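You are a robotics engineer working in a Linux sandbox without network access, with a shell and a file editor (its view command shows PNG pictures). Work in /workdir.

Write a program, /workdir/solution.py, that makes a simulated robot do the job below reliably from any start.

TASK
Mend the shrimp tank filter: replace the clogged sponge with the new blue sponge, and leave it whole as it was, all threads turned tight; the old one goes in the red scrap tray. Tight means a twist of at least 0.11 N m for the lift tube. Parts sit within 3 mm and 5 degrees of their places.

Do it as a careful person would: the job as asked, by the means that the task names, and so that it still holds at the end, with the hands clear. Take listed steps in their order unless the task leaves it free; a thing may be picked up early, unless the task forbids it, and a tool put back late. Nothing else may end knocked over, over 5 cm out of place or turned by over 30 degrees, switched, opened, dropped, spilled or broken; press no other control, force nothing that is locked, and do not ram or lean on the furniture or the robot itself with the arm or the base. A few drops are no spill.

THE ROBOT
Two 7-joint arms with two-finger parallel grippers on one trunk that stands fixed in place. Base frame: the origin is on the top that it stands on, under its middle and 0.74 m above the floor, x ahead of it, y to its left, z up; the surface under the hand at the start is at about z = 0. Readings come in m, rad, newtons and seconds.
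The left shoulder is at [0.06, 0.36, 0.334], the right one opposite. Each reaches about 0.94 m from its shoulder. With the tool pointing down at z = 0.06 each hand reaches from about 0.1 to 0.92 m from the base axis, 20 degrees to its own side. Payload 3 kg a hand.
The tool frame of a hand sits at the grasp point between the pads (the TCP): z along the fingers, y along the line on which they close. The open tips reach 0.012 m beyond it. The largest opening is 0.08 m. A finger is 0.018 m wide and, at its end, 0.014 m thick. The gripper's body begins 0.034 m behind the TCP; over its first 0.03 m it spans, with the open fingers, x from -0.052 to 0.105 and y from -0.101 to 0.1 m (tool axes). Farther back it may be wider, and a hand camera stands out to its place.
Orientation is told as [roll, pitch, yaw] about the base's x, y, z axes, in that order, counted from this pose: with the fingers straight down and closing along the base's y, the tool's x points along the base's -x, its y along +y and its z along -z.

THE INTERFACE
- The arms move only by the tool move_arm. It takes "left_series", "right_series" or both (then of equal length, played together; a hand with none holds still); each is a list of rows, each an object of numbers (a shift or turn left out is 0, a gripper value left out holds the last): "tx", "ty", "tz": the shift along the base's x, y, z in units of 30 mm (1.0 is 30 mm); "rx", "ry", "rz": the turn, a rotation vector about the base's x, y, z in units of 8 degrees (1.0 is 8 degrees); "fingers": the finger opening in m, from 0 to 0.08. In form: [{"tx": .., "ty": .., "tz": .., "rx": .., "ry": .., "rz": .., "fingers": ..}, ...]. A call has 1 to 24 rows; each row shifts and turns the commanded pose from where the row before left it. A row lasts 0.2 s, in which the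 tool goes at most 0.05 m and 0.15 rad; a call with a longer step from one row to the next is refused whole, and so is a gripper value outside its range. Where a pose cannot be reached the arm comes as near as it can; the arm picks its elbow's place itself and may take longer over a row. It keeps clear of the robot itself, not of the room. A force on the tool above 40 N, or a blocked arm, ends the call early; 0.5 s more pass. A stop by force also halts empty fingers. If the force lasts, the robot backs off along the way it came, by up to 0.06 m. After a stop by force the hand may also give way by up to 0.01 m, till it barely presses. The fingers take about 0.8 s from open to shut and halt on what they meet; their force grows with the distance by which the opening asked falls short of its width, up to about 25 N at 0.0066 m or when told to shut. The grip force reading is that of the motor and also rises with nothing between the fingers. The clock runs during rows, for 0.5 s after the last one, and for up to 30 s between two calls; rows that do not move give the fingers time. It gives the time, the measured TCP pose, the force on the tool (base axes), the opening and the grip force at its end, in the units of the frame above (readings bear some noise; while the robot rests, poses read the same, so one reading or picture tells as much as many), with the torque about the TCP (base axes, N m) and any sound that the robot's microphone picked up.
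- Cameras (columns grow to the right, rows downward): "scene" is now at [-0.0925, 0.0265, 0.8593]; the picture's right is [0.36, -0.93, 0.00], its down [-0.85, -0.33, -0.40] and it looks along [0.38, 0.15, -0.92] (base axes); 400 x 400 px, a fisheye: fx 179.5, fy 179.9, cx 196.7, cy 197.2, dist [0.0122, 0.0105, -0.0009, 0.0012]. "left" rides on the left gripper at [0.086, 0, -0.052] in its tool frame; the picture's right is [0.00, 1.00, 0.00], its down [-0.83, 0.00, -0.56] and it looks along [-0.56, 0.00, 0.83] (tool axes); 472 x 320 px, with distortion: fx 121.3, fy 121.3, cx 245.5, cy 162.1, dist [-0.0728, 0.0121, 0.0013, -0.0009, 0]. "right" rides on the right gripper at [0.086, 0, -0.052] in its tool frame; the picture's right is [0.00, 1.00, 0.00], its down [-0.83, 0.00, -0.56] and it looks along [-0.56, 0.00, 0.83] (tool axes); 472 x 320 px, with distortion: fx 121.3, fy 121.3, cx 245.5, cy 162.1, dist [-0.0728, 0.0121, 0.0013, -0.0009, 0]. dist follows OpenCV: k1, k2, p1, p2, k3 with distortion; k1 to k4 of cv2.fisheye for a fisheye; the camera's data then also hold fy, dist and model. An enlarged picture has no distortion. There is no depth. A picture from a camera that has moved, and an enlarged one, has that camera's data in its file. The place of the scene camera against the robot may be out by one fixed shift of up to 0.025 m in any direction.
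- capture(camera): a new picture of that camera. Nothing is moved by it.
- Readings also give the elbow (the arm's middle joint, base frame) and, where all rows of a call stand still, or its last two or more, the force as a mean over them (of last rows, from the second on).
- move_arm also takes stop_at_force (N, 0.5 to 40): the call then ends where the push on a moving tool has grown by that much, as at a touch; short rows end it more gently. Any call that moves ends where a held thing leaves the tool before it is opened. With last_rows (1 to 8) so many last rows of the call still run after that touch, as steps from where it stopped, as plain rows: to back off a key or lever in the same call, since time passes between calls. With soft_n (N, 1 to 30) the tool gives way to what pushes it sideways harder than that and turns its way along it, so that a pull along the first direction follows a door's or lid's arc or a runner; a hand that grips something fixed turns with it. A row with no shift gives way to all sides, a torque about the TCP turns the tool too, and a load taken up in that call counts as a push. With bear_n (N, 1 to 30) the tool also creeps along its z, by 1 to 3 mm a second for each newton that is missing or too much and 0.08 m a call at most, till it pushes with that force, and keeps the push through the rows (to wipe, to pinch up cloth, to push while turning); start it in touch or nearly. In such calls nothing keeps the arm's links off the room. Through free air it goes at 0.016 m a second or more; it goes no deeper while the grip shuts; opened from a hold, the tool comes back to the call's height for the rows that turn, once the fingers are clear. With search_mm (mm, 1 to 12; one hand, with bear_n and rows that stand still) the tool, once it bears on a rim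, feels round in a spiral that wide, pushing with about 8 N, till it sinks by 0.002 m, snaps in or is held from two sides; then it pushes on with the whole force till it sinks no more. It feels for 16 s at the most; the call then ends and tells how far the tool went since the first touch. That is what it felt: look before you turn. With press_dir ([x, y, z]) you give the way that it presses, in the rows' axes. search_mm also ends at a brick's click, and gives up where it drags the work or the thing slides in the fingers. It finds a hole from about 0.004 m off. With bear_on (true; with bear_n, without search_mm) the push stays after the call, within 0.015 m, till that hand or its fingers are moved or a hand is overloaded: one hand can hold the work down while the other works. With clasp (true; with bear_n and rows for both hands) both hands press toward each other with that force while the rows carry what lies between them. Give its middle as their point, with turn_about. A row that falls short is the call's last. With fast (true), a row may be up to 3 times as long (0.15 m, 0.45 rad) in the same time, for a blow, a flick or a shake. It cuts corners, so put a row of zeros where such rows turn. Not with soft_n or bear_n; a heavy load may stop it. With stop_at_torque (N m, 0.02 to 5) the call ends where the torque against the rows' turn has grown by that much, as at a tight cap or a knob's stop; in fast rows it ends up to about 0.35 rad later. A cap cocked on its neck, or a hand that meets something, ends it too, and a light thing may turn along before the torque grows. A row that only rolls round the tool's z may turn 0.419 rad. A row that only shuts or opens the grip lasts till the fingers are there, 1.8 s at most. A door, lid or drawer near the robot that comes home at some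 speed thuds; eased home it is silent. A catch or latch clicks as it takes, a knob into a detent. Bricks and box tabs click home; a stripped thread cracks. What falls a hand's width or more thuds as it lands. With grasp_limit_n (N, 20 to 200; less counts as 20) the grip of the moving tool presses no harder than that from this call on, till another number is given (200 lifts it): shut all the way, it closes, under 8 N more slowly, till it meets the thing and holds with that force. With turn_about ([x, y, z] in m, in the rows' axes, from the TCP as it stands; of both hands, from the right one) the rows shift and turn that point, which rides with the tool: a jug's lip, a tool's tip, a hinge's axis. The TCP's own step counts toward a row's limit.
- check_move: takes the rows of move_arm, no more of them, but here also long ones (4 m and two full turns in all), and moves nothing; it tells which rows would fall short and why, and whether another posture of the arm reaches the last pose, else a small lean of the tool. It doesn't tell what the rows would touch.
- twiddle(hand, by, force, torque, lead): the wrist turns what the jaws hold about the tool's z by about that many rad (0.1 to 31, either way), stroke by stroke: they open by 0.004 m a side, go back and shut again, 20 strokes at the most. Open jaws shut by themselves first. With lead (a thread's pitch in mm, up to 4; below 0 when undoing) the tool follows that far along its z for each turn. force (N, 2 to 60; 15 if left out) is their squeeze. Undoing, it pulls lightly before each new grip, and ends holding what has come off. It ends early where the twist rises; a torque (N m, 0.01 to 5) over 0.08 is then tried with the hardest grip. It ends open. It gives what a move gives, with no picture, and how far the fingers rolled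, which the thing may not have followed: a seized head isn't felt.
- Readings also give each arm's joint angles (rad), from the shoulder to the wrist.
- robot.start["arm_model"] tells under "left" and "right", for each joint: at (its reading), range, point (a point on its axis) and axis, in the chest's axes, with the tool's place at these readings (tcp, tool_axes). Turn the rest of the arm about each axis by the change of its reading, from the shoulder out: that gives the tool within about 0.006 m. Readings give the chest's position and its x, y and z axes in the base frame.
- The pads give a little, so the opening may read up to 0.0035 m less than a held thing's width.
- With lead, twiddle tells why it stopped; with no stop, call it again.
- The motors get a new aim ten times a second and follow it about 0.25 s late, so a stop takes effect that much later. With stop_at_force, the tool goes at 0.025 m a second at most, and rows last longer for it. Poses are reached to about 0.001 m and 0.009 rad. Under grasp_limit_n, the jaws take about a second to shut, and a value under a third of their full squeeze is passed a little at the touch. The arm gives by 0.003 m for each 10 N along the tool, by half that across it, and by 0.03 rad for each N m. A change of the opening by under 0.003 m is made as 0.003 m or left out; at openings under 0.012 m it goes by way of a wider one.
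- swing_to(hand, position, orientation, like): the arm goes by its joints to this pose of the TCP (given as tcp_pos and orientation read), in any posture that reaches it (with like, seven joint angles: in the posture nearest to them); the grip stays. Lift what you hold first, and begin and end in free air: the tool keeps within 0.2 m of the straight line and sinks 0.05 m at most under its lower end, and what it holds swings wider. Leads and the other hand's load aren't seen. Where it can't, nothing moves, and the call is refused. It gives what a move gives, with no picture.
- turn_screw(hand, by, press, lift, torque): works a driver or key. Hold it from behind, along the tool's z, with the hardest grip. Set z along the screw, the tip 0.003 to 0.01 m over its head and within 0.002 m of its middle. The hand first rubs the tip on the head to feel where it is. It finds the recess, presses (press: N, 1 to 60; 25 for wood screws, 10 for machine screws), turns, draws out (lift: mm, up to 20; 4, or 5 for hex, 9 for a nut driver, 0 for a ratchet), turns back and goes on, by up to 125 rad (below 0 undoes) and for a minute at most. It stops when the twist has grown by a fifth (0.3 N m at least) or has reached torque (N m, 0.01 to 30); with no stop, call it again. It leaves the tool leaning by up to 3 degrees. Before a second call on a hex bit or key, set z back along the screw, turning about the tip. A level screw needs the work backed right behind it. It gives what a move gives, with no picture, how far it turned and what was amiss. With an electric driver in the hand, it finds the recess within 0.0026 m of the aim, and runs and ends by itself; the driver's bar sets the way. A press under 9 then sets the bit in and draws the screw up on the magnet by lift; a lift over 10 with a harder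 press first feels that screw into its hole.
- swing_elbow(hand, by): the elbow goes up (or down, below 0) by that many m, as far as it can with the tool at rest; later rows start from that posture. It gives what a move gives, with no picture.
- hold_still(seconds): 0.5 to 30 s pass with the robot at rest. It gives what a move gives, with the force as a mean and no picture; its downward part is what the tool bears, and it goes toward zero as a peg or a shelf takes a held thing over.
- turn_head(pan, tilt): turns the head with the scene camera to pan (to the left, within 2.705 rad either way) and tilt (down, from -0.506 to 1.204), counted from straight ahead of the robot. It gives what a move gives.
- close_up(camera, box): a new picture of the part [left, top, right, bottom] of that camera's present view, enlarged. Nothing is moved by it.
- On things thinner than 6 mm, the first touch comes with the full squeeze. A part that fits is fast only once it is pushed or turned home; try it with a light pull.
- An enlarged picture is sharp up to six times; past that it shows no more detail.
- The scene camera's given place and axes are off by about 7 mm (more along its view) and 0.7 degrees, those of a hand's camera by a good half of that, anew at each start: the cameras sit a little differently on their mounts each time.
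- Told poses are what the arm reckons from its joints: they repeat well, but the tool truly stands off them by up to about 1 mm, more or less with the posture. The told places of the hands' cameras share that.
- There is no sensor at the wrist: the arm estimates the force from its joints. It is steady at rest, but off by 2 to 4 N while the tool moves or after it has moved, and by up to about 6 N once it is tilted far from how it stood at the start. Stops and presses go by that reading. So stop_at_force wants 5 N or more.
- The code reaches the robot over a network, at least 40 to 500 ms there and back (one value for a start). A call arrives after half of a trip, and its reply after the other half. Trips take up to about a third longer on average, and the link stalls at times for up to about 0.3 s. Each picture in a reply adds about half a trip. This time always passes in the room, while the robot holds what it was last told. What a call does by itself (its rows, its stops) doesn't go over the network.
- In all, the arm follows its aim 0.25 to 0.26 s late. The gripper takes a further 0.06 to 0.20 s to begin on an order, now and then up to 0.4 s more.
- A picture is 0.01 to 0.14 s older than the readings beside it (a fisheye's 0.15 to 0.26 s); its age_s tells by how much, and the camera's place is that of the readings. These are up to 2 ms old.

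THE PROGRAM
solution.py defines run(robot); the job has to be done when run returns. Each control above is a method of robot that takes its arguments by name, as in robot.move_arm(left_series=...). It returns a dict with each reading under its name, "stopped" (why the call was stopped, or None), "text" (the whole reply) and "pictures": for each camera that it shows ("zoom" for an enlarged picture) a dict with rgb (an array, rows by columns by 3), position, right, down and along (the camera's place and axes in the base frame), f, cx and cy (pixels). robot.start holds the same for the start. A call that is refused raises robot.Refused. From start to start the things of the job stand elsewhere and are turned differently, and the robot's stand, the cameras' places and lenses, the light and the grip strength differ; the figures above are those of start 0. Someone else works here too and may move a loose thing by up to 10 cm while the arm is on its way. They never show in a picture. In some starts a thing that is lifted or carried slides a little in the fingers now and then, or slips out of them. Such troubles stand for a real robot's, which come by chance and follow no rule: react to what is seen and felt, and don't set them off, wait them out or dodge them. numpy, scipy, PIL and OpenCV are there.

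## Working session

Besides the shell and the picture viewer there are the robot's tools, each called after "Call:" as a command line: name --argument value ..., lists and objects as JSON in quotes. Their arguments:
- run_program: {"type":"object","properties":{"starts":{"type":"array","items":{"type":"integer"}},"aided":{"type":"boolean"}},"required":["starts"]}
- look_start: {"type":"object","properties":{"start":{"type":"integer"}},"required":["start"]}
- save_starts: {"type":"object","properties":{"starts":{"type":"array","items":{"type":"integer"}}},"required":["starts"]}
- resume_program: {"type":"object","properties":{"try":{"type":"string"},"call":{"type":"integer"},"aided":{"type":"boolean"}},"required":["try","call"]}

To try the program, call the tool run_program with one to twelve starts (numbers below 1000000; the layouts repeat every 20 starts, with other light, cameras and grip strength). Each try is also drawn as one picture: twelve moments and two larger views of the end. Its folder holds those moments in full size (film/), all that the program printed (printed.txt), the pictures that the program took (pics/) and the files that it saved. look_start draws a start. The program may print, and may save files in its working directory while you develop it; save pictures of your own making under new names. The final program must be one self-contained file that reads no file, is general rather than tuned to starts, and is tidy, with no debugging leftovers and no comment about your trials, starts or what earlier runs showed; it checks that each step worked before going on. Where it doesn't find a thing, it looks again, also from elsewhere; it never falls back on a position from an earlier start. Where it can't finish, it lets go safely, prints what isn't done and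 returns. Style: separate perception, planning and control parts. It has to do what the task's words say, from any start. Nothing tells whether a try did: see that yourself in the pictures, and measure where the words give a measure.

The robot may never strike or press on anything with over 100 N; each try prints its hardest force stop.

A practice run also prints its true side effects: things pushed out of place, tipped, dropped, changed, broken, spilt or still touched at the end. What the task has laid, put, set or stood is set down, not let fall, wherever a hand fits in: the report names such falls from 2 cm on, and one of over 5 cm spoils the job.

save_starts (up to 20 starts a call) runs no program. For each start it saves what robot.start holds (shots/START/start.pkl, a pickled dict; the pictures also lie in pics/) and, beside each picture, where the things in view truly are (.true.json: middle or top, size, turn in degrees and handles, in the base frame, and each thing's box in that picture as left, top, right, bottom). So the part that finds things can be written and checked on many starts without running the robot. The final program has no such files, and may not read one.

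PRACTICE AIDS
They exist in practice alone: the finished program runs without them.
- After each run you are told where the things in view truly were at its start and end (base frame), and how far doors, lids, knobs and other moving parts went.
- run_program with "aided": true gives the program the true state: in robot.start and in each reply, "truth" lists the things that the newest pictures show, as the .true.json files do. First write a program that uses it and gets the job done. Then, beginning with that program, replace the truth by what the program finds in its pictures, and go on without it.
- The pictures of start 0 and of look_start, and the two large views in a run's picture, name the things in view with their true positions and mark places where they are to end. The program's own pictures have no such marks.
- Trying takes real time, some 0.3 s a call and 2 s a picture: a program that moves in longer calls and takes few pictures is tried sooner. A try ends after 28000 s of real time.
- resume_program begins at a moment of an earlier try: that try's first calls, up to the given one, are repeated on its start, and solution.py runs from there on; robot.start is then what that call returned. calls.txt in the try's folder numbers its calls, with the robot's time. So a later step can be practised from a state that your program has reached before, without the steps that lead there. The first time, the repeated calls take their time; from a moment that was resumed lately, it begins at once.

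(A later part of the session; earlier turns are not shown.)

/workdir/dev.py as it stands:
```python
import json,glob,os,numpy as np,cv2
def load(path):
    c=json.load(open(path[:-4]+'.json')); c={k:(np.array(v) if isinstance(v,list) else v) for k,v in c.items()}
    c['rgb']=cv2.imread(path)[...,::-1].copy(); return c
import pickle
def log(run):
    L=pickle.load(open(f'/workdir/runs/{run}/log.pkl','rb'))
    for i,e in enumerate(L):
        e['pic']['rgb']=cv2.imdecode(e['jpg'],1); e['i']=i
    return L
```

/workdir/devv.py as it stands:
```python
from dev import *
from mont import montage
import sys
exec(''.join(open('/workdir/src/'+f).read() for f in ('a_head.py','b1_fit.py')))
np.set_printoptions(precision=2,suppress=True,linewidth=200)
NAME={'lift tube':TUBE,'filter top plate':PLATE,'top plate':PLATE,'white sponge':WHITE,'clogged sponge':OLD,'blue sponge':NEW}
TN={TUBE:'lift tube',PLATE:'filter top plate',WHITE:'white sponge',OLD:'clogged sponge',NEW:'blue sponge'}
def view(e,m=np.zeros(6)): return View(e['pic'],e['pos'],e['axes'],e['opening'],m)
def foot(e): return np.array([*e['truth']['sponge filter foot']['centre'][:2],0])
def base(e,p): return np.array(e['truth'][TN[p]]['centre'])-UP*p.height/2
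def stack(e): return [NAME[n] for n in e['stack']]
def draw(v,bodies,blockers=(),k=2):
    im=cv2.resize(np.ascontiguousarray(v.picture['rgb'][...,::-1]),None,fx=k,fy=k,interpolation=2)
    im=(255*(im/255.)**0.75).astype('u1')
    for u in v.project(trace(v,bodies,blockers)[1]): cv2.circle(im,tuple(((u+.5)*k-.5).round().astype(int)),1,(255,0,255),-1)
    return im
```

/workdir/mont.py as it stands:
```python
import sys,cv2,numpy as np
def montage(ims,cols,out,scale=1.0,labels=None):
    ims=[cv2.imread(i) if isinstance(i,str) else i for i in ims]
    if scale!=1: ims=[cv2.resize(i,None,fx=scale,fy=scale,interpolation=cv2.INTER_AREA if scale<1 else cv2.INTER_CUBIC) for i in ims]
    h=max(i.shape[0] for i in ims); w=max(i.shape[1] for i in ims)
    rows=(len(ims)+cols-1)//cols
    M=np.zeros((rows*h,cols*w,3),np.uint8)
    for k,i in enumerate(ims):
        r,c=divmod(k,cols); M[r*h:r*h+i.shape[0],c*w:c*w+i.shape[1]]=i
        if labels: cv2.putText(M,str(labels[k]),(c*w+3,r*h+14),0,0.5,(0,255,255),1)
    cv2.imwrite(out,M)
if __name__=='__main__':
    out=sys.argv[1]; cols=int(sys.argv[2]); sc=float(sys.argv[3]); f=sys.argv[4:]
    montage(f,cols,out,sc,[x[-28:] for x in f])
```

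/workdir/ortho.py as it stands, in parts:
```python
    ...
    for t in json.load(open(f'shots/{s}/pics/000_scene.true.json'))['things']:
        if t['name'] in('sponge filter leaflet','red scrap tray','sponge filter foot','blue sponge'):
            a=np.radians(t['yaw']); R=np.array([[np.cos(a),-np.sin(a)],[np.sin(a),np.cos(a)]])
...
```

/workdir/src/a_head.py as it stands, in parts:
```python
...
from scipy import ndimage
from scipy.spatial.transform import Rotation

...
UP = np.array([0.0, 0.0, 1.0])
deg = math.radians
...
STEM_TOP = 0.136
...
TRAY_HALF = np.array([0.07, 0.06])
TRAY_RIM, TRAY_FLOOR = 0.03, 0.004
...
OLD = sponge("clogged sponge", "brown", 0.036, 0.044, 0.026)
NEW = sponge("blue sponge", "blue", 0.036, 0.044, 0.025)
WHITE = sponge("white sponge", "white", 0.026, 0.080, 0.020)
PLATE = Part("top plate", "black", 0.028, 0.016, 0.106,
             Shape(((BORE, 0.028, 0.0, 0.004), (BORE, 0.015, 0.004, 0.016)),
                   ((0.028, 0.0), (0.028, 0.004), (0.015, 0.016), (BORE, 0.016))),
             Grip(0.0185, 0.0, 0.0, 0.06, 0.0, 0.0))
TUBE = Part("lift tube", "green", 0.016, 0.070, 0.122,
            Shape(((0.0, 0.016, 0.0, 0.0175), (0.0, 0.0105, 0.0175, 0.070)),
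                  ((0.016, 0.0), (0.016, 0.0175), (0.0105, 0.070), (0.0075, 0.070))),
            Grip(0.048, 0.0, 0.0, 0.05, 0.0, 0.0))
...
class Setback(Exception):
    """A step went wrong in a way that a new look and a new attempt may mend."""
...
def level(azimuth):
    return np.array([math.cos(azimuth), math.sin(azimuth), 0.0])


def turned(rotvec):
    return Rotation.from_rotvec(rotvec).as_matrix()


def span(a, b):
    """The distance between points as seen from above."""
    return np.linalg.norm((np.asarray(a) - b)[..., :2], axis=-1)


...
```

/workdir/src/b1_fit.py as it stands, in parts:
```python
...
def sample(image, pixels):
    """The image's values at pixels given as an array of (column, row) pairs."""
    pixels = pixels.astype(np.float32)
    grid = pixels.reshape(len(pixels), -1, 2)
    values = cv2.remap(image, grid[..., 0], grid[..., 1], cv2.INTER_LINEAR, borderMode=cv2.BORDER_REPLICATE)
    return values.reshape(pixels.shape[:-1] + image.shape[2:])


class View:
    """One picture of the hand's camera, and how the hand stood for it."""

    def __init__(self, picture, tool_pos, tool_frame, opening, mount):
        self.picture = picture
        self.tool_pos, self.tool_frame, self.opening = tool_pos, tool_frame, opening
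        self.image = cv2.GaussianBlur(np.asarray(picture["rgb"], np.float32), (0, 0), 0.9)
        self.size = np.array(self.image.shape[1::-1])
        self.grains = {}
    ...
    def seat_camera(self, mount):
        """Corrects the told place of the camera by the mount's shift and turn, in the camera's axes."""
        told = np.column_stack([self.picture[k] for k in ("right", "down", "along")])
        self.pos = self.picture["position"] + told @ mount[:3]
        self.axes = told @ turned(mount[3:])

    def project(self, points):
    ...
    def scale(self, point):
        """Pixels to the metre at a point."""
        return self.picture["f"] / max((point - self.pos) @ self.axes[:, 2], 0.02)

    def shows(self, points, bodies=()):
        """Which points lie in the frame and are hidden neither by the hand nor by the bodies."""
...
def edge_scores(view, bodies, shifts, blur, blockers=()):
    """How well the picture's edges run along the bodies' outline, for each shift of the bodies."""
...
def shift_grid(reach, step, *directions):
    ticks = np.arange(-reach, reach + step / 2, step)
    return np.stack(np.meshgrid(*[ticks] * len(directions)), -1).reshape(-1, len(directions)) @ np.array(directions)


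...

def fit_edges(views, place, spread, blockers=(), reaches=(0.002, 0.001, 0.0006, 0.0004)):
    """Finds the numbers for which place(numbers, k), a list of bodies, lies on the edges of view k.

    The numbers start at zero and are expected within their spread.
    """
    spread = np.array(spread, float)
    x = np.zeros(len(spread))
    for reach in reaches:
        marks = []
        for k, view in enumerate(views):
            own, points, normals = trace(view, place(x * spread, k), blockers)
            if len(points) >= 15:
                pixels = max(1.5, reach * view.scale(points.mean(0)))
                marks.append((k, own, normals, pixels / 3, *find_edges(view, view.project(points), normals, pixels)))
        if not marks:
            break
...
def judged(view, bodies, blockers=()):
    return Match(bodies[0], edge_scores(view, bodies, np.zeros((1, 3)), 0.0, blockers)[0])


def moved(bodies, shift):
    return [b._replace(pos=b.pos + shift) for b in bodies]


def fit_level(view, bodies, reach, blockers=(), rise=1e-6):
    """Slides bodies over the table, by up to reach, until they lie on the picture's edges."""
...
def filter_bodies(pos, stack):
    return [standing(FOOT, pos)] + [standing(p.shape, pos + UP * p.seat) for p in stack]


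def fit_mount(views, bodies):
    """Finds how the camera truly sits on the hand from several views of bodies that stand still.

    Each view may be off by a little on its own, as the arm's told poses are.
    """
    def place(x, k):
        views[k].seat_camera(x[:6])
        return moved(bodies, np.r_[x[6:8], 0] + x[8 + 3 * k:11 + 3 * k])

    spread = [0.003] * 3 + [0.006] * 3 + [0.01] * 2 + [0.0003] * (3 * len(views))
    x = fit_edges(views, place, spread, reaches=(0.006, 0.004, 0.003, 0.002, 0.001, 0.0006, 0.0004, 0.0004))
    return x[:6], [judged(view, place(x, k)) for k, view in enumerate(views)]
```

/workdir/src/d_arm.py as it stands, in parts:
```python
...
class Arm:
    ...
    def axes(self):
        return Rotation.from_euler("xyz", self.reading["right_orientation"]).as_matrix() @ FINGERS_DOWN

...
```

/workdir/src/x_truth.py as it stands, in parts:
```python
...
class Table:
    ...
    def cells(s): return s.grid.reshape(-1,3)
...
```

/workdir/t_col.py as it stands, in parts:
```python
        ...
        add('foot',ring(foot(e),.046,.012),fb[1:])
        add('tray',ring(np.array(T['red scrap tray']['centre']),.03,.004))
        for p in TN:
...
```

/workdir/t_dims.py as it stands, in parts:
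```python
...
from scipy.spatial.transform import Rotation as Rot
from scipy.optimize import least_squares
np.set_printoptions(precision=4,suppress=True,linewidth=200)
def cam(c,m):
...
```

```bash
cd /workdir && cat > src/b2_find.py <<'E'


# Tests on the redness, blueness and lightness of a place, each as a logarithm against the bare table's.
COLOURS = {
    "bare": lambda r, b, light: (abs(r) < 0.05) & (abs(b) < 0.06),
    "red": lambda r, b, light: r > 0.55,
    "blue": lambda r, b, light: (r < -0.35) & (b > 0.65),
    "green": lambda r, b, light: (r < -0.5) & (b < 0.55) & (light > -1.8),
    "brown": lambda r, b, light: (r > 0.03) & (r < 0.45) & (b < -0.25),
    "white": lambda r, b, light: (abs(r) < 0.15) & (b > 0.06) & (b < 0.35) & (light > -0.3),
    "grey": lambda r, b, light: (abs(r) < 0.25) & (b > 0.06) & (b < 0.4) & (light < -0.2),
    "black": lambda r, b, light: (r < 0.1) & (b > -0.1) & (b < 0.75) & (light < -0.75),
}


def tints(view, points):
    red, green, blue = np.log(sample(view.image, view.project(points)) + 4).T
    return np.column_stack([red - green, blue - (red + green) / 2, (red + green + blue) / 3])


class Table:
    """A map of the table top, drawn from wide views by the table's own colour."""

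    CELL = 0.005

    def __init__(self):
        x, y = np.meshgrid(np.arange(-0.1, 0.95, self.CELL), np.arange(-0.6, 0.75, self.CELL), indexing="ij")
        self.cells = np.column_stack([x.ravel(), y.ravel(), np.zeros(x.size)])
        self.bare = np.zeros(x.shape, bool)
        self.room = np.zeros(x.shape)
        self.patch = self.cells[span(self.cells, [0.33, -0.05, 0.0]) < 0.25][::7]

    def coloured(self, view, colour, points):
        """Which of the points a wide view shows in that colour."""
        patch = self.patch[view.shows(self.patch)]
        if len(patch) < 30:
            return np.zeros(len(points), bool)
        seen = view.shows(points)
        if seen.any():
            seen[seen] = COLOURS[colour](*(tints(view, points[seen]) - np.median(tints(view, patch), axis=0)).T)
        return seen

    def layer(self, view, colour, height):
        return self.coloured(view, colour, self.cells + UP * height).reshape(self.bare.shape)

    def add(self, view):
        self.bare |= self.layer(view, "bare", 0.0)

    def settle(self, covered):
        """Works out the free top; covered lists the (place, radius) of known things, which stand on it."""
        top = self.bare.copy()
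        for pos, radius in covered:
            top |= (span(self.cells, pos) < radius).reshape(top.shape)
        labels, count = ndimage.label(ndimage.binary_opening(top, iterations=2))
        if not count:
            raise Setback("the table is not seen")
        top = ndimage.binary_fill_holes(labels == np.bincount(labels[labels > 0]).argmax())
        self.room = (ndimage.distance_transform_edt(top) - ndimage.distance_transform_edt(~top)) * self.CELL
        self.patch = self.cells[(self.bare & (self.room > 0.02)).ravel()][::7]

    def room_at(self, points):
        """How far inside the free top the points lie, as seen from above."""
        index = np.round((points[:, :2] - self.cells[0, :2]) / self.CELL).astype(int)
        return self.room[tuple(np.clip(index, 0, np.array(self.room.shape) - 1).T)]

    def spots(self, view, colour, radius, height):
        """Where things of that colour and size seem to stand on the table, the likeliest first."""
        blobs = ndimage.gaussian_filter(self.layer(view, colour, height).astype(float), 0.6 * radius / self.CELL)
        around = ndimage.gaussian_filter(self.bare.astype(float), (0.03 + radius) / self.CELL)
        peaks = np.flatnonzero((blobs == ndimage.maximum_filter(blobs, 9)) & (blobs > 0.15) & (around > 0.25))
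        return self.cells[peaks[np.argsort(-(blobs * around).ravel()[peaks])]]

    def find_tray(self, view):
        """The tray's middle and the azimuth of its long side, or None."""
        for spot in self.spots(view, "red", 0.05, TRAY_RIM / 2)[:2]:
            points = spot + shift_grid(0.12, 0.002, level(0), level(math.pi / 2))
            red = self.coloured(view, "red", points + UP * TRAY_RIM) & self.coloured(view, "red", points + UP * TRAY_FLOOR)
            red = ndimage.binary_opening(red.reshape(math.isqrt(len(red)), -1), iterations=1).ravel()
            if red.sum() > 1000:
                middle, sides, angle = cv2.minAreaRect(points[red, :2].astype(np.float32) * 1000)
                if np.abs(np.sort(sides)[::-1] / 2000 - TRAY_HALF).max() < 0.008:
                    return Tray(np.r_[middle, 0.0] / 1000, deg(angle if sides[0] > sides[1] else angle + 90))
        return None
E
python3 - <<'E'
s=open('/workdir/src/a_head.py').read()
s=s.replace('''
BORE = ''','''# The scrap tray: its middle on the table and the azimuth of its long side.
Tray = namedtuple("Tray", "pos azimuth")

BORE = ''',1)
open('/workdir/src/a_head.py','w').write(s)
s=open('/workdir/devv.py').read()
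s=s.replace("('a_head.py','b1_fit.py')","('a_head.py','b1_fit.py','b2_find.py')")
s+="\nSURV=['%s_start%d'%('013' if s<30 else '014',s) for s in range(20,40)]\n"
open('/workdir/devv.py','w').write(s)
E
cat > t_find.py <<'E'
from devv import *
import time
ims=[]
for run in SURV:
    L=log(run); W=[e for e in L if e['tag']=='survey']; T=Table(); V=[view(e) for e in W]; t=time.time()
    for v in V: T.add(v)
    out=[]
    for e,v in zip(W,V):
        f=foot(e); b=base(e,NEW); tt=e['truth']['red scrap tray']
        S=T.spots(v,'grey',.05,.01); k=int(np.argmin(span(S,f))) if len(S) else -1
        sc=[fit_level(v,filter_bodies(s,[OLD,WHITE,PLATE,TUBE]),.03) for s in S[:3]]
        o='F#%d/%d %2.0f>%2.0f %s'%(k,len(S),span(S[k],f)*1000,span(sc[k].body.pos,f)*1000,' '.join('%.2f'%q.score for q in sc)) if k>=0 else 'F none'
        S=T.spots(v,'blue',.028,.018); k=int(np.argmin(span(S,b))); o+=' B#%d/%d %2.0f'%(k,len(S),span(S[k],b)*1000)
        tr=T.find_tray(v); o+=' T none' if tr is None else ' T %2.0f %3.0f'%(span(tr.pos,tt['centre'])*1000,(math.degrees(tr.azimuth)-tt['yaw']+90)%180-90)
        out.append(o)
    T.settle([(f,.07),(np.array(tt['centre']),.085),(b,.04)])
    print(run[-2:],' | '.join(out),'%.1f'%(time.time()-t))
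    im=cv2.applyColorMap(np.clip(128+T.room*800,0,255).astype('u1'),cv2.COLORMAP_JET); im[T.room<0]//=3
    lf=np.array(L[0]['truth']['sponge filter leaflet']['centre'])
    for p,c in ((f,(255,255,255)),(b,(255,0,0)),(lf,(0,255,255)),(np.array(tt['centre']),(0,0,255))): cv2.circle(im,tuple(((p[:2]-T.cells[0,:2])/T.CELL).astype(int)[::-1]),3,c,-1)
    ims.append(im[::-1,::-1])
montage(ims,5,'v/a.png',1.2)
E
python3 t_find.py
```

```text
Traceback (most recent call last):
  File "/workdir/t_find.py", line 6, in <module>
    for v in V: T.add(v)
                ~~~~~^^^
  File "<string>", line 405, in add
  File "<string>", line 402, in layer
  File "<string>", line 398, in coloured
  File "<string>", line 375, in tints
  File "<string>", line 135, in sample
cv2.error: OpenCV(4.12.0) /io/opencv/modules/imgproc/src/imgwarp.cpp:1713: error: (-215:Assertion failed) dst.cols < SHRT_MAX && dst.rows < SHRT_MAX && src.cols < SHRT_MAX && src.rows < SHRT_MAX in function 'remap'
```

View /workdir/v/a.png

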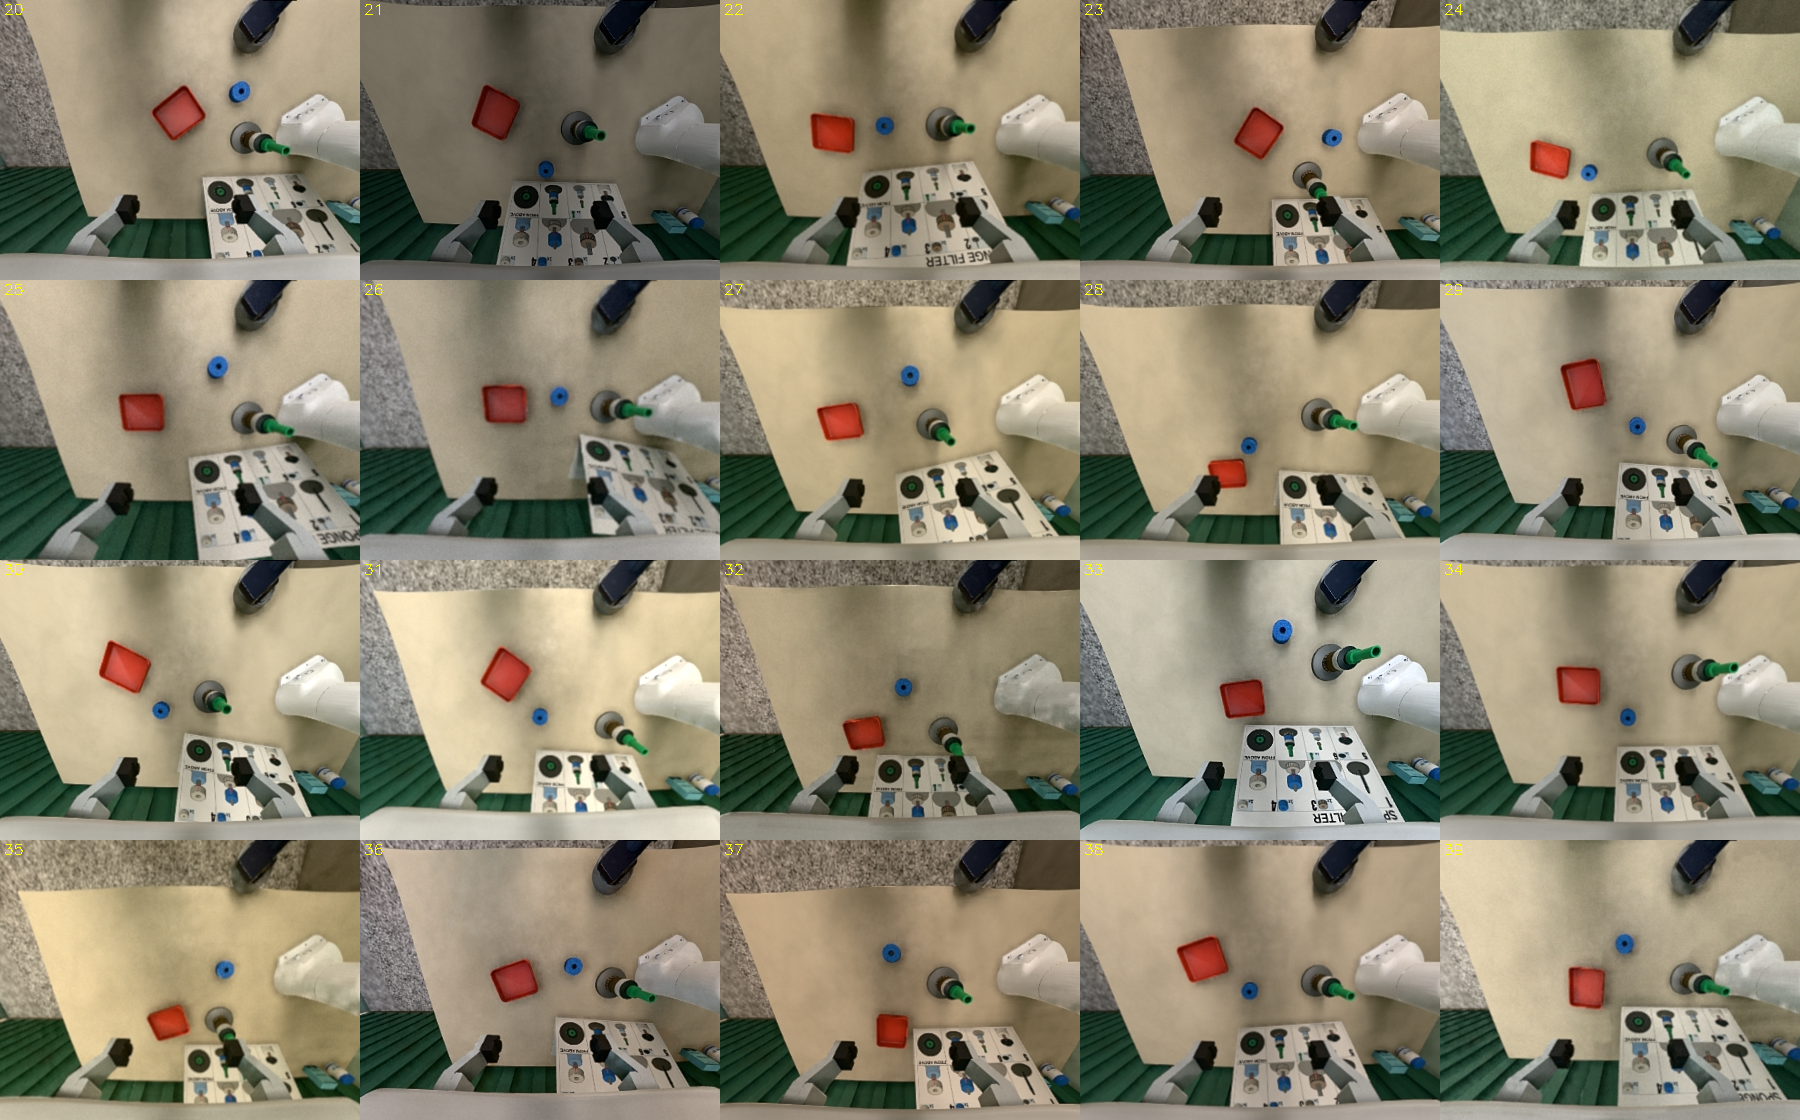

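```bash
cd /workdir && python3 - <<'E'
s=open('src/b1_fit.py').read()
old=s[s.index("    pixels = pixels.astype(np.float32)"):s.index("class View:")]
new='''    count = pixels.size // 2
    grid = np.resize(pixels.astype(np.float32), (count // 256 + 1, 256, 2))
    values = cv2.remap(image, grid, None, cv2.INTER_LINEAR, borderMode=cv2.BORDER_REPLICATE)
    return values.reshape(-1, image.shape[2])[:count].reshape(pixels.shape[:-1] + image.shape[2:])


'''
open('src/b1_fit.py','w').write(s.replace(old,new))
E
python3 t_find.py
```

```text
20 F#1/5 20> 4 0.72 0.72 0.42 B#0/3  6 T  3   0 | F#0/7 28> 4 0.70 0.45 0.25 B#0/3  6 T  3  -0 0.8
21 F#0/3 22> 2 0.65 0.33 0.41 B#0/2  6 T  3  -0 | F#0/9 23> 2 0.73 0.45 0.20 B#0/2  6 T  4  -0 0.7
22 F#0/2 18> 5 0.65 0.39 B#0/2  4 T  7  -0 | F#2/3 35> 3 0.24 0.15 0.71 B#0/2  8 T  7  -0 0.7
23 F#0/4 25> 8 0.73 0.33 0.14 B#0/1  9 T  6   0 | F#1/5 37> 7 0.07 0.57 0.41 B#0/2  9 T  6   0 0.8
24 F#0/8 21> 3 0.67 0.18 0.09 B#0/3  7 T  4  -0 | F#0/5 27> 3 0.66 0.12 0.19 B#0/2  4 T  4   1 0.7
25 F#0/4 25> 5 0.66 0.39 0.27 B#0/2  9 T  5   0 | F#1/4 25> 2 0.13 0.67 0.43 B#0/2  4 T  7   1 0.8
26 F#1/3 29> 9 0.42 0.68 0.26 B#0/2  4 T  5   1 | F#0/4 32> 8 0.63 0.37 0.18 B#0/2  4 T  5  -1 0.8
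27 F#0/2 23> 1 0.68 0.40 B#0/2  2 T  2   0 | F#0/6 28> 2 0.65 0.27 0.28 B#0/3  2 T  2  -0 0.7
28 F#0/7 21> 7 0.71 0.18 0.39 B#0/2  3 T  6   0 | F#0/4 22> 6 0.69 0.16 0.22 B#0/2  7 T none 0.8
29 F#1/4 29> 2 0.44 0.71 0.27 B#0/2  4 T  4  -0 | F#1/8 34> 2 0.33 0.70 0.32 B#0/3  4 T  5  -0 0.8
30 F#0/3 25> 4 0.65 0.33 0.44 B#0/2  4 T  3   0 | F#0/8 27> 3 0.68 0.16 0.13 B#0/3  4 T  3   0 0.8
31 F#0/5 34> 8 0.65 0.45 0.18 B#0/2  6 T  2   1 | F#1/5 39> 8 0.40 0.71 0.14 B#0/2  6 T  4   1 0.8
32 F#0/6 40>10 0.70 0.13 0.26 B#0/4  6 T  8  -1 | F#2/4 45>10 0.15 0.16 0.61 B#0/3  6 T none 0.8
33 F#0/4 23> 4 0.77 0.40 0.05 B#0/3  4 T  6   0 | F#1/6 24> 3 0.07 0.69 0.08 B#0/2  4 T  6   0 0.8
34 F#0/3 20> 4 0.74 0.42 0.27 B#0/2  4 T  7  -0 | F#0/8 23> 4 0.68 0.24 0.19 B#0/3  4 T  7  -1 0.8Traceback (most recent call last):
  File "/workdir/t_find.py", line 12, in <module>
    o='F#%d/%d %2.0f>%2.0f %s'%(k,len(S),span(S[k],f)*1000,span(sc[k].body.pos,f)*1000,' '.join('%.2f'%q.score for q in sc)) if k>=0 else 'F none'
                                                                ~~^^^
IndexError: list index out of range
```

```bash
cd /workdir && python3 - <<'E'
s=open('t_find.py').read()
s=s.replace("sc=[fit_level(v,filter_bodies(s,[OLD,WHITE,PLATE,TUBE]),.03) for s in S[:3]]","sc=sorted([fit_level(v,filter_bodies(s,[OLD,WHITE,PLATE,TUBE]),.05) for s in S[:10]],key=lambda q:-q.score)")
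s=s.replace("span(sc[k].body.pos,f)*1000,' '.join('%.2f'%q.score for q in sc))","span(sc[0].body.pos,f)*1000,' '.join('%.2f'%q.score for q in sc if q is sc[0] or span(q.body.pos,f)>.02)[:9])")
open('t_find.py','w').write(s)
E
python3 t_find.py
```

```text
20 F#1/5 20> 4 0.72 0.42 B#0/3  6 T  3   0 | F#0/7 28> 4 0.70 0.45 B#0/3  6 T  3  -0 1.3
21 F#0/3 22> 2 0.65 0.41 B#0/2  6 T  3  -0 | F#0/9 23> 2 0.73 0.61 B#0/2  6 T  4  -0 1.2
22 F#0/2 18> 5 0.65 0.44 B#0/2  4 T  7  -0 | F#2/3 35> 3 0.71 0.27 B#0/2  8 T  7  -0 0.7
23 F#0/4 25> 8 0.73 0.35 B#0/1  9 T  6   0 | F#1/5 37> 7 0.57 0.42 B#0/2  9 T  6   0 1.0
24 F#0/8 21> 3 0.67 0.46 B#0/3  7 T  4  -0 | F#0/5 27> 3 0.66 0.30 B#0/2  4 T  4   1 1.2
25 F#0/4 25> 5 0.66 0.41 B#0/2  9 T  5   0 | F#1/4 25> 2 0.67 0.43 B#0/2  4 T  7   1 1.0
26 F#1/3 29> 9 0.68 0.42 B#0/2  4 T  5   1 | F#0/4 32>854 0.82 0.38 B#0/2  4 T  5  -1 0.8
27 F#0/2 23> 2 0.68 0.40 B#0/2  2 T  2   0 | F#0/6 28> 2 0.65 0.32 B#0/3  2 T  2  -0 0.9
28 F#0/7 21>881 0.78 0.44 B#0/2  3 T  6   0 | F#0/4 22> 6 0.69 0.27 B#0/2  7 T none 1.1
29 F#1/4 29>941 0.82 0.45 B#0/2  4 T  4  -0 | F#1/8 34> 2 0.70 0.47 B#0/3  4 T  5  -0 1.2
30 F#0/3 25> 4 0.65 0.45 B#0/2  4 T  3   0 | F#0/8 27> 3 0.68 0.61 B#0/3  4 T  3   0 1.1
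31 F#0/5 34> 8 0.65 0.45 B#0/2  6 T  2   1 | F#1/5 39> 8 0.71 0.34 B#0/2  6 T  4   1 1.0
32 F#0/6 40>10 0.70 0.52 B#0/4  6 T  8  -1 | F#2/4 45>10 0.61 0.24 B#0/3  6 T none 1.0
33 F#0/4 23> 4 0.77 0.40 B#0/3  4 T  6   0 | F#1/6 24> 3 0.69 0.41 B#0/2  4 T  6   0 1.1
34 F#0/3 20> 4 0.75 0.68 B#0/2  4 T  7  -0 | F#0/8 23> 4 0.68 0.56 B#0/3  4 T  7  -1 1.1
35 F#3/4 40>10 0.68 0.35 B#0/1  8 T 10  -1 | F#2/5 43>11 0.51 0.36 B#0/1 11 T none 1.0
36 F#2/3 42> 6 0.72 0.43 B#0/2  5 T  2   1 | F#1/6 29> 5 0.71 0.43 B#0/3  2 T  3   1 1.0
37 F#0/6 24> 1 0.71 0.35 B#0/1  5 T  2  -0 | F#1/6 25> 2 0.66 0.30 B#0/2  5 T none 1.2
38 F#0/3 30> 5 0.72 0.43 B#0/4  6 T  5   0 | F#0/7 28> 4 0.68 0.57 B#0/3  8 T  4  -0 1.1
39 F#1/4 26> 5 0.71 0.43 B#0/2  7 T  5   0 | F#0/7 30> 5 0.66 0.39 B#0/3 10 T  6  -0 1.2
```

View /workdir/v/a.png

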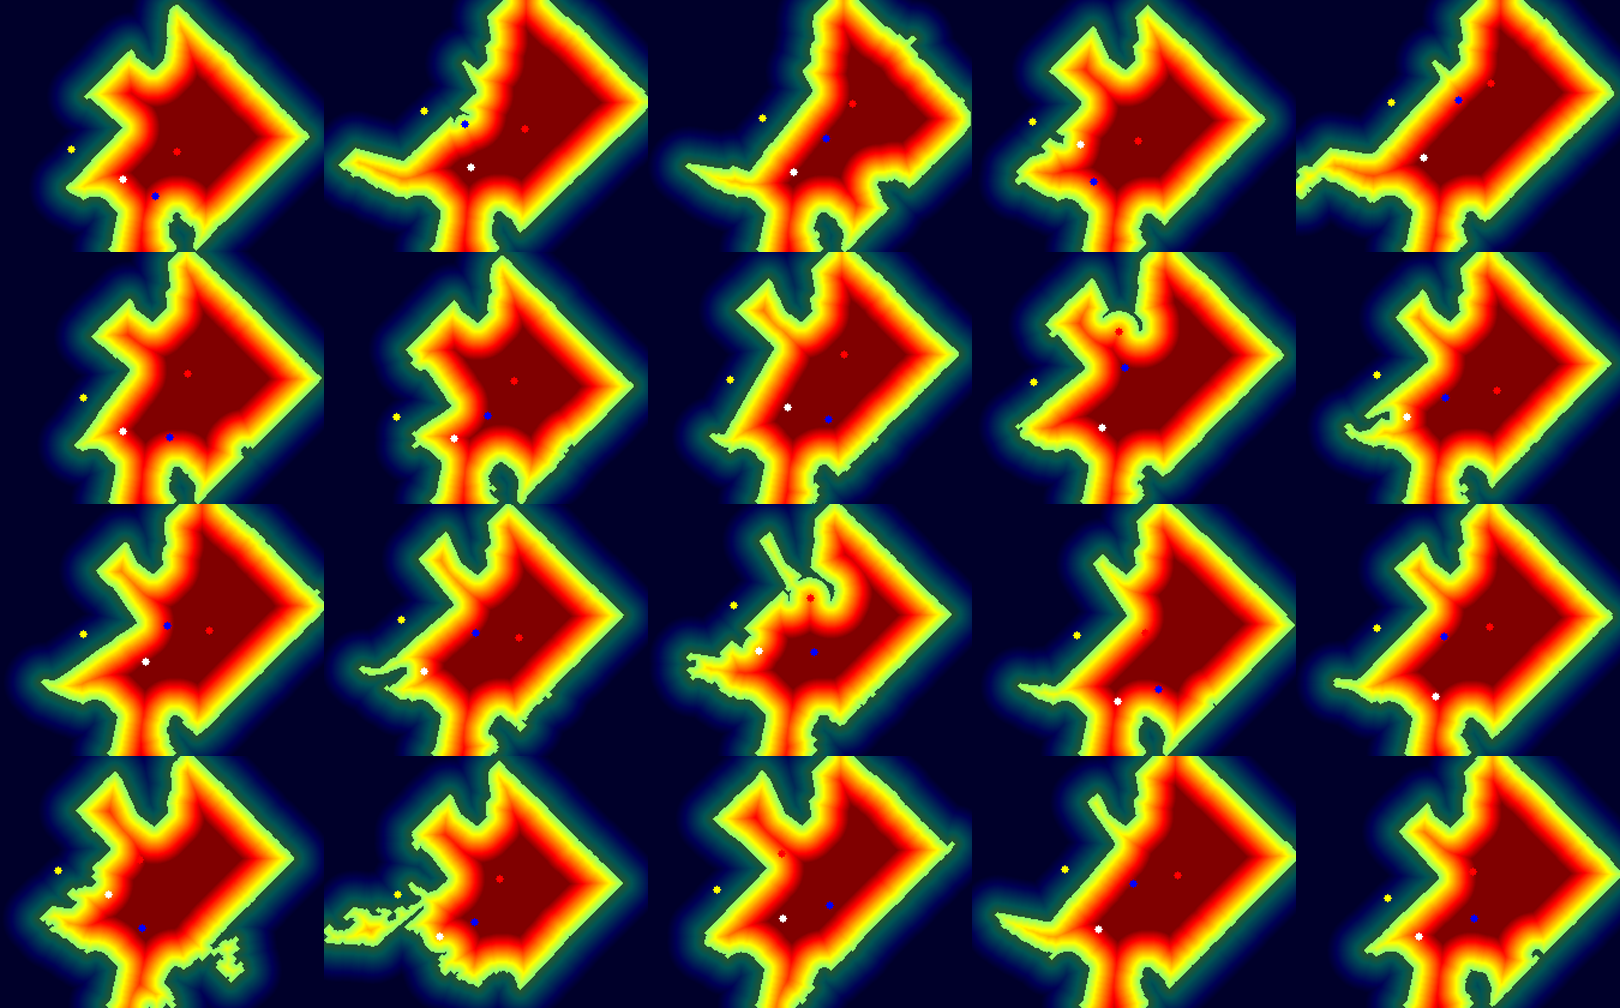

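```bash
cd /workdir && cat > t_conv.py <<'E'
from devv import *
rng=np.random.default_rng(0)
for run in sys.argv[1:]:
    L=log(run); Z=[e for e in L if 'dist' not in e['pic']]
    cal=[e for e in Z if e['tag']=='calib'][:3]+[e for e in L if e['tag'] in('survey',)]
    m0,ms=fit_mount([view(e) for e in cal],filter_bodies(foot(cal[0]),stack(cal[0]))); f0=ms[0].body.pos
    out=[]
    for k in range(14):
        err=np.r_[rng.normal(0,.004,3),rng.normal(0,.008,3)]; V=[]
        for e in cal:
            v=view(e,m0); p=dict(e['pic']); A=v.axes@turned(err[3:]); p['position']=v.pos+v.axes@err[:3]; p['right'],p['down'],p['along']=A.T
            V.append(View(p,e['pos'],e['axes'],e['opening'],np.zeros(6)))
        f=np.mean([fit_level(v,filter_bodies(f0,stack(cal[0])),.02).body.pos for v in V[:3]],0)
        m,ms=fit_mount(V,filter_bodies(f,stack(cal[0])))
        out.append('%.0f>%.1f(%.2f)'%(np.linalg.norm(err[:3])*1000,np.linalg.norm((m+err)[:3])*1000,min(q.score for q in ms[:3])))
    print(run,*out)
E
python3 t_conv.py 012_start2 012_start16
```

```text
012_start2 3>0.0(0.87) 7>0.1(0.87) 11>4.3(0.36) 5>0.1(0.87) 5>0.1(0.87) 4>0.2(0.87) 4>0.2(0.87) 6>2.1(0.47) 9>4.0(0.25) 6>0.1(0.87) 9>0.2(0.87) 9>4.6(0.26) 9>0.1(0.87) 8>10.9(0.53)
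012_start16 6>0.1(0.83) 7>0.2(0.83) 6>0.2(0.83) 6>0.1(0.83) 9>4.3(0.45) 7>0.1(0.83) 5>0.2(0.84) 6>0.2(0.83) 5>0.2(0.83) 11>5.6(0.37) 8>0.2(0.83) 4>0.3(0.84) 5>0.4(0.84) 8>0.2(0.84)
```

```bash
cd /workdir && python3 - <<'E'
s=open('src/b1_fit.py').read()
i=s.index("def fit_mount(")
s=s[:i]+'''def fit_mount(views, bodies):
    """Finds how the camera truly sits on the hand from several views of the filter as it stands.

    The numbers are the mount's shift and turn, the filter's shift, and a small shift for each view,
    as the arm's told poses are a little off.
    """
    spread = np.array([0.003] * 3 + [0.006] * 3 + [0.01] * 2 + [0.0003] * (3 * len(views)))
    shifts = shift_grid(0.016, 0.002, *np.eye(3))
    ends = bodies[0].pos + UP * np.array([[0.0], [STEM_TOP]])
    seen = [view.project(ends + shifts[edge_scores(view, bodies, shifts, 0.0014).argmax()]) for view in views]

    def shift_in(x, k):
        views[k].seat_camera(x[:6])
        return np.r_[x[6:8], 0] + x[8 + 3 * k:11 + 3 * k]

    def misses(y):
        pixels = [view.project(ends + shift_in(y * spread, k)) for k, view in enumerate(views)]
        return np.r_[y, np.ravel([(a - b) / view.scale(ends[0]) / 0.0015 for a, b, view in zip(pixels, seen, views)])]

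    def place(x, k):
        return moved(bodies, shift_in(x, k))

    rough = least_squares(misses, np.zeros(len(spread)), loss="soft_l1").x * spread
    x = fit_edges(views, place, spread, start=rough, reaches=(0.003, 0.002, 0.002, 0.001, 0.0006, 0.0004, 0.0004))
    return x[:6], [judged(view, place(x, k)) for k, view in enumerate(views)]
'''
s=s.replace("def fit_edges(views, place, spread, blockers=(), reaches=","def fit_edges(views, place, spread, blockers=(), start=0.0, reaches=")
s=s.replace("The numbers start at zero and are expected within their spread.","The numbers are expected to lie within their spread of zero.")
s=s.replace("    x = np.zeros(len(spread))\n    for reach in reaches:","    x = start / spread\n    for reach in reaches:")
open('src/b1_fit.py','w').write(s)
s=open('src/a_head.py').read()
s=s.replace("from scipy.spatial","from scipy.optimize import least_squares\nfrom scipy.spatial")
open('src/a_head.py','w').write(s)
E
time python3 t_conv.py 012_start2 012_start16
```

```text
012_start2 3>0.1(0.87) 7>0.1(0.87) 11>0.3(0.87) 5>0.1(0.87) 5>0.1(0.87) 4>0.2(0.87) 4>0.2(0.87) 6>0.1(0.87) 9>0.1(0.87) 6>0.2(0.87) 9>0.2(0.87) 9>0.2(0.87) 9>0.1(0.87) 8>0.2(0.87)
012_start16 6>0.1(0.83) 7>0.2(0.83) 6>0.3(0.83) 6>0.1(0.83) 9>0.2(0.83) 7>0.1(0.83) 5>0.2(0.84) 6>0.3(0.83) 5>0.2(0.83) 11>0.2(0.83) 8>0.2(0.83) 4>0.3(0.84) 5>0.4(0.84) 8>0.2(0.84)
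real	0m49.293s
user	0m57.471s
sys	0m5.107s
```

```bash
cd /workdir && wc -l src/*.py && tail -32 src/b1_fit.py
```

```text
  122 src/a_head.py
  249 src/b1_fit.py
   83 src/b2_find.py
  121 src/c_plan.py
   96 src/d_arm.py
  219 src/x_truth.py
  890 total
    return max(matches, key=lambda m: m.score)


def filter_bodies(pos, stack):
    return [standing(FOOT, pos)] + [standing(p.shape, pos + UP * p.seat) for p in stack]


def fit_mount(views, bodies):
    """Finds how the camera truly sits on the hand from several views of the filter as it stands.

    The numbers are the mount's shift and turn, the filter's shift, and a small shift for each view,
    as the arm's told poses are a little off.
    """
    spread = np.array([0.003] * 3 + [0.006] * 3 + [0.01] * 2 + [0.0003] * (3 * len(views)))
    shifts = shift_grid(0.016, 0.002, *np.eye(3))
    ends = bodies[0].pos + UP * np.array([[0.0], [STEM_TOP]])
    seen = [view.project(ends + shifts[edge_scores(view, bodies, shifts, 0.0014).argmax()]) for view in views]

    def shift_in(x, k):
        views[k].seat_camera(x[:6])
        return np.r_[x[6:8], 0] + x[8 + 3 * k:11 + 3 * k]

    def misses(y):
        pixels = [view.project(ends + shift_in(y * spread, k)) for k, view in enumerate(views)]
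        return np.r_[y, np.ravel([(a - b) / view.scale(ends[0]) / 0.0015 for a, b, view in zip(pixels, seen, views)])]

    def place(x, k):
        return moved(bodies, shift_in(x, k))

    rough = least_squares(misses, np.zeros(len(spread)), loss="soft_l1").x * spread
    x = fit_edges(views, place, spread, start=rough, reaches=(0.003, 0.002, 0.002, 0.001, 0.0006, 0.0004, 0.0004))
    return x[:6], [judged(view, place(x, k)) for k, view in enumerate(views)]
```

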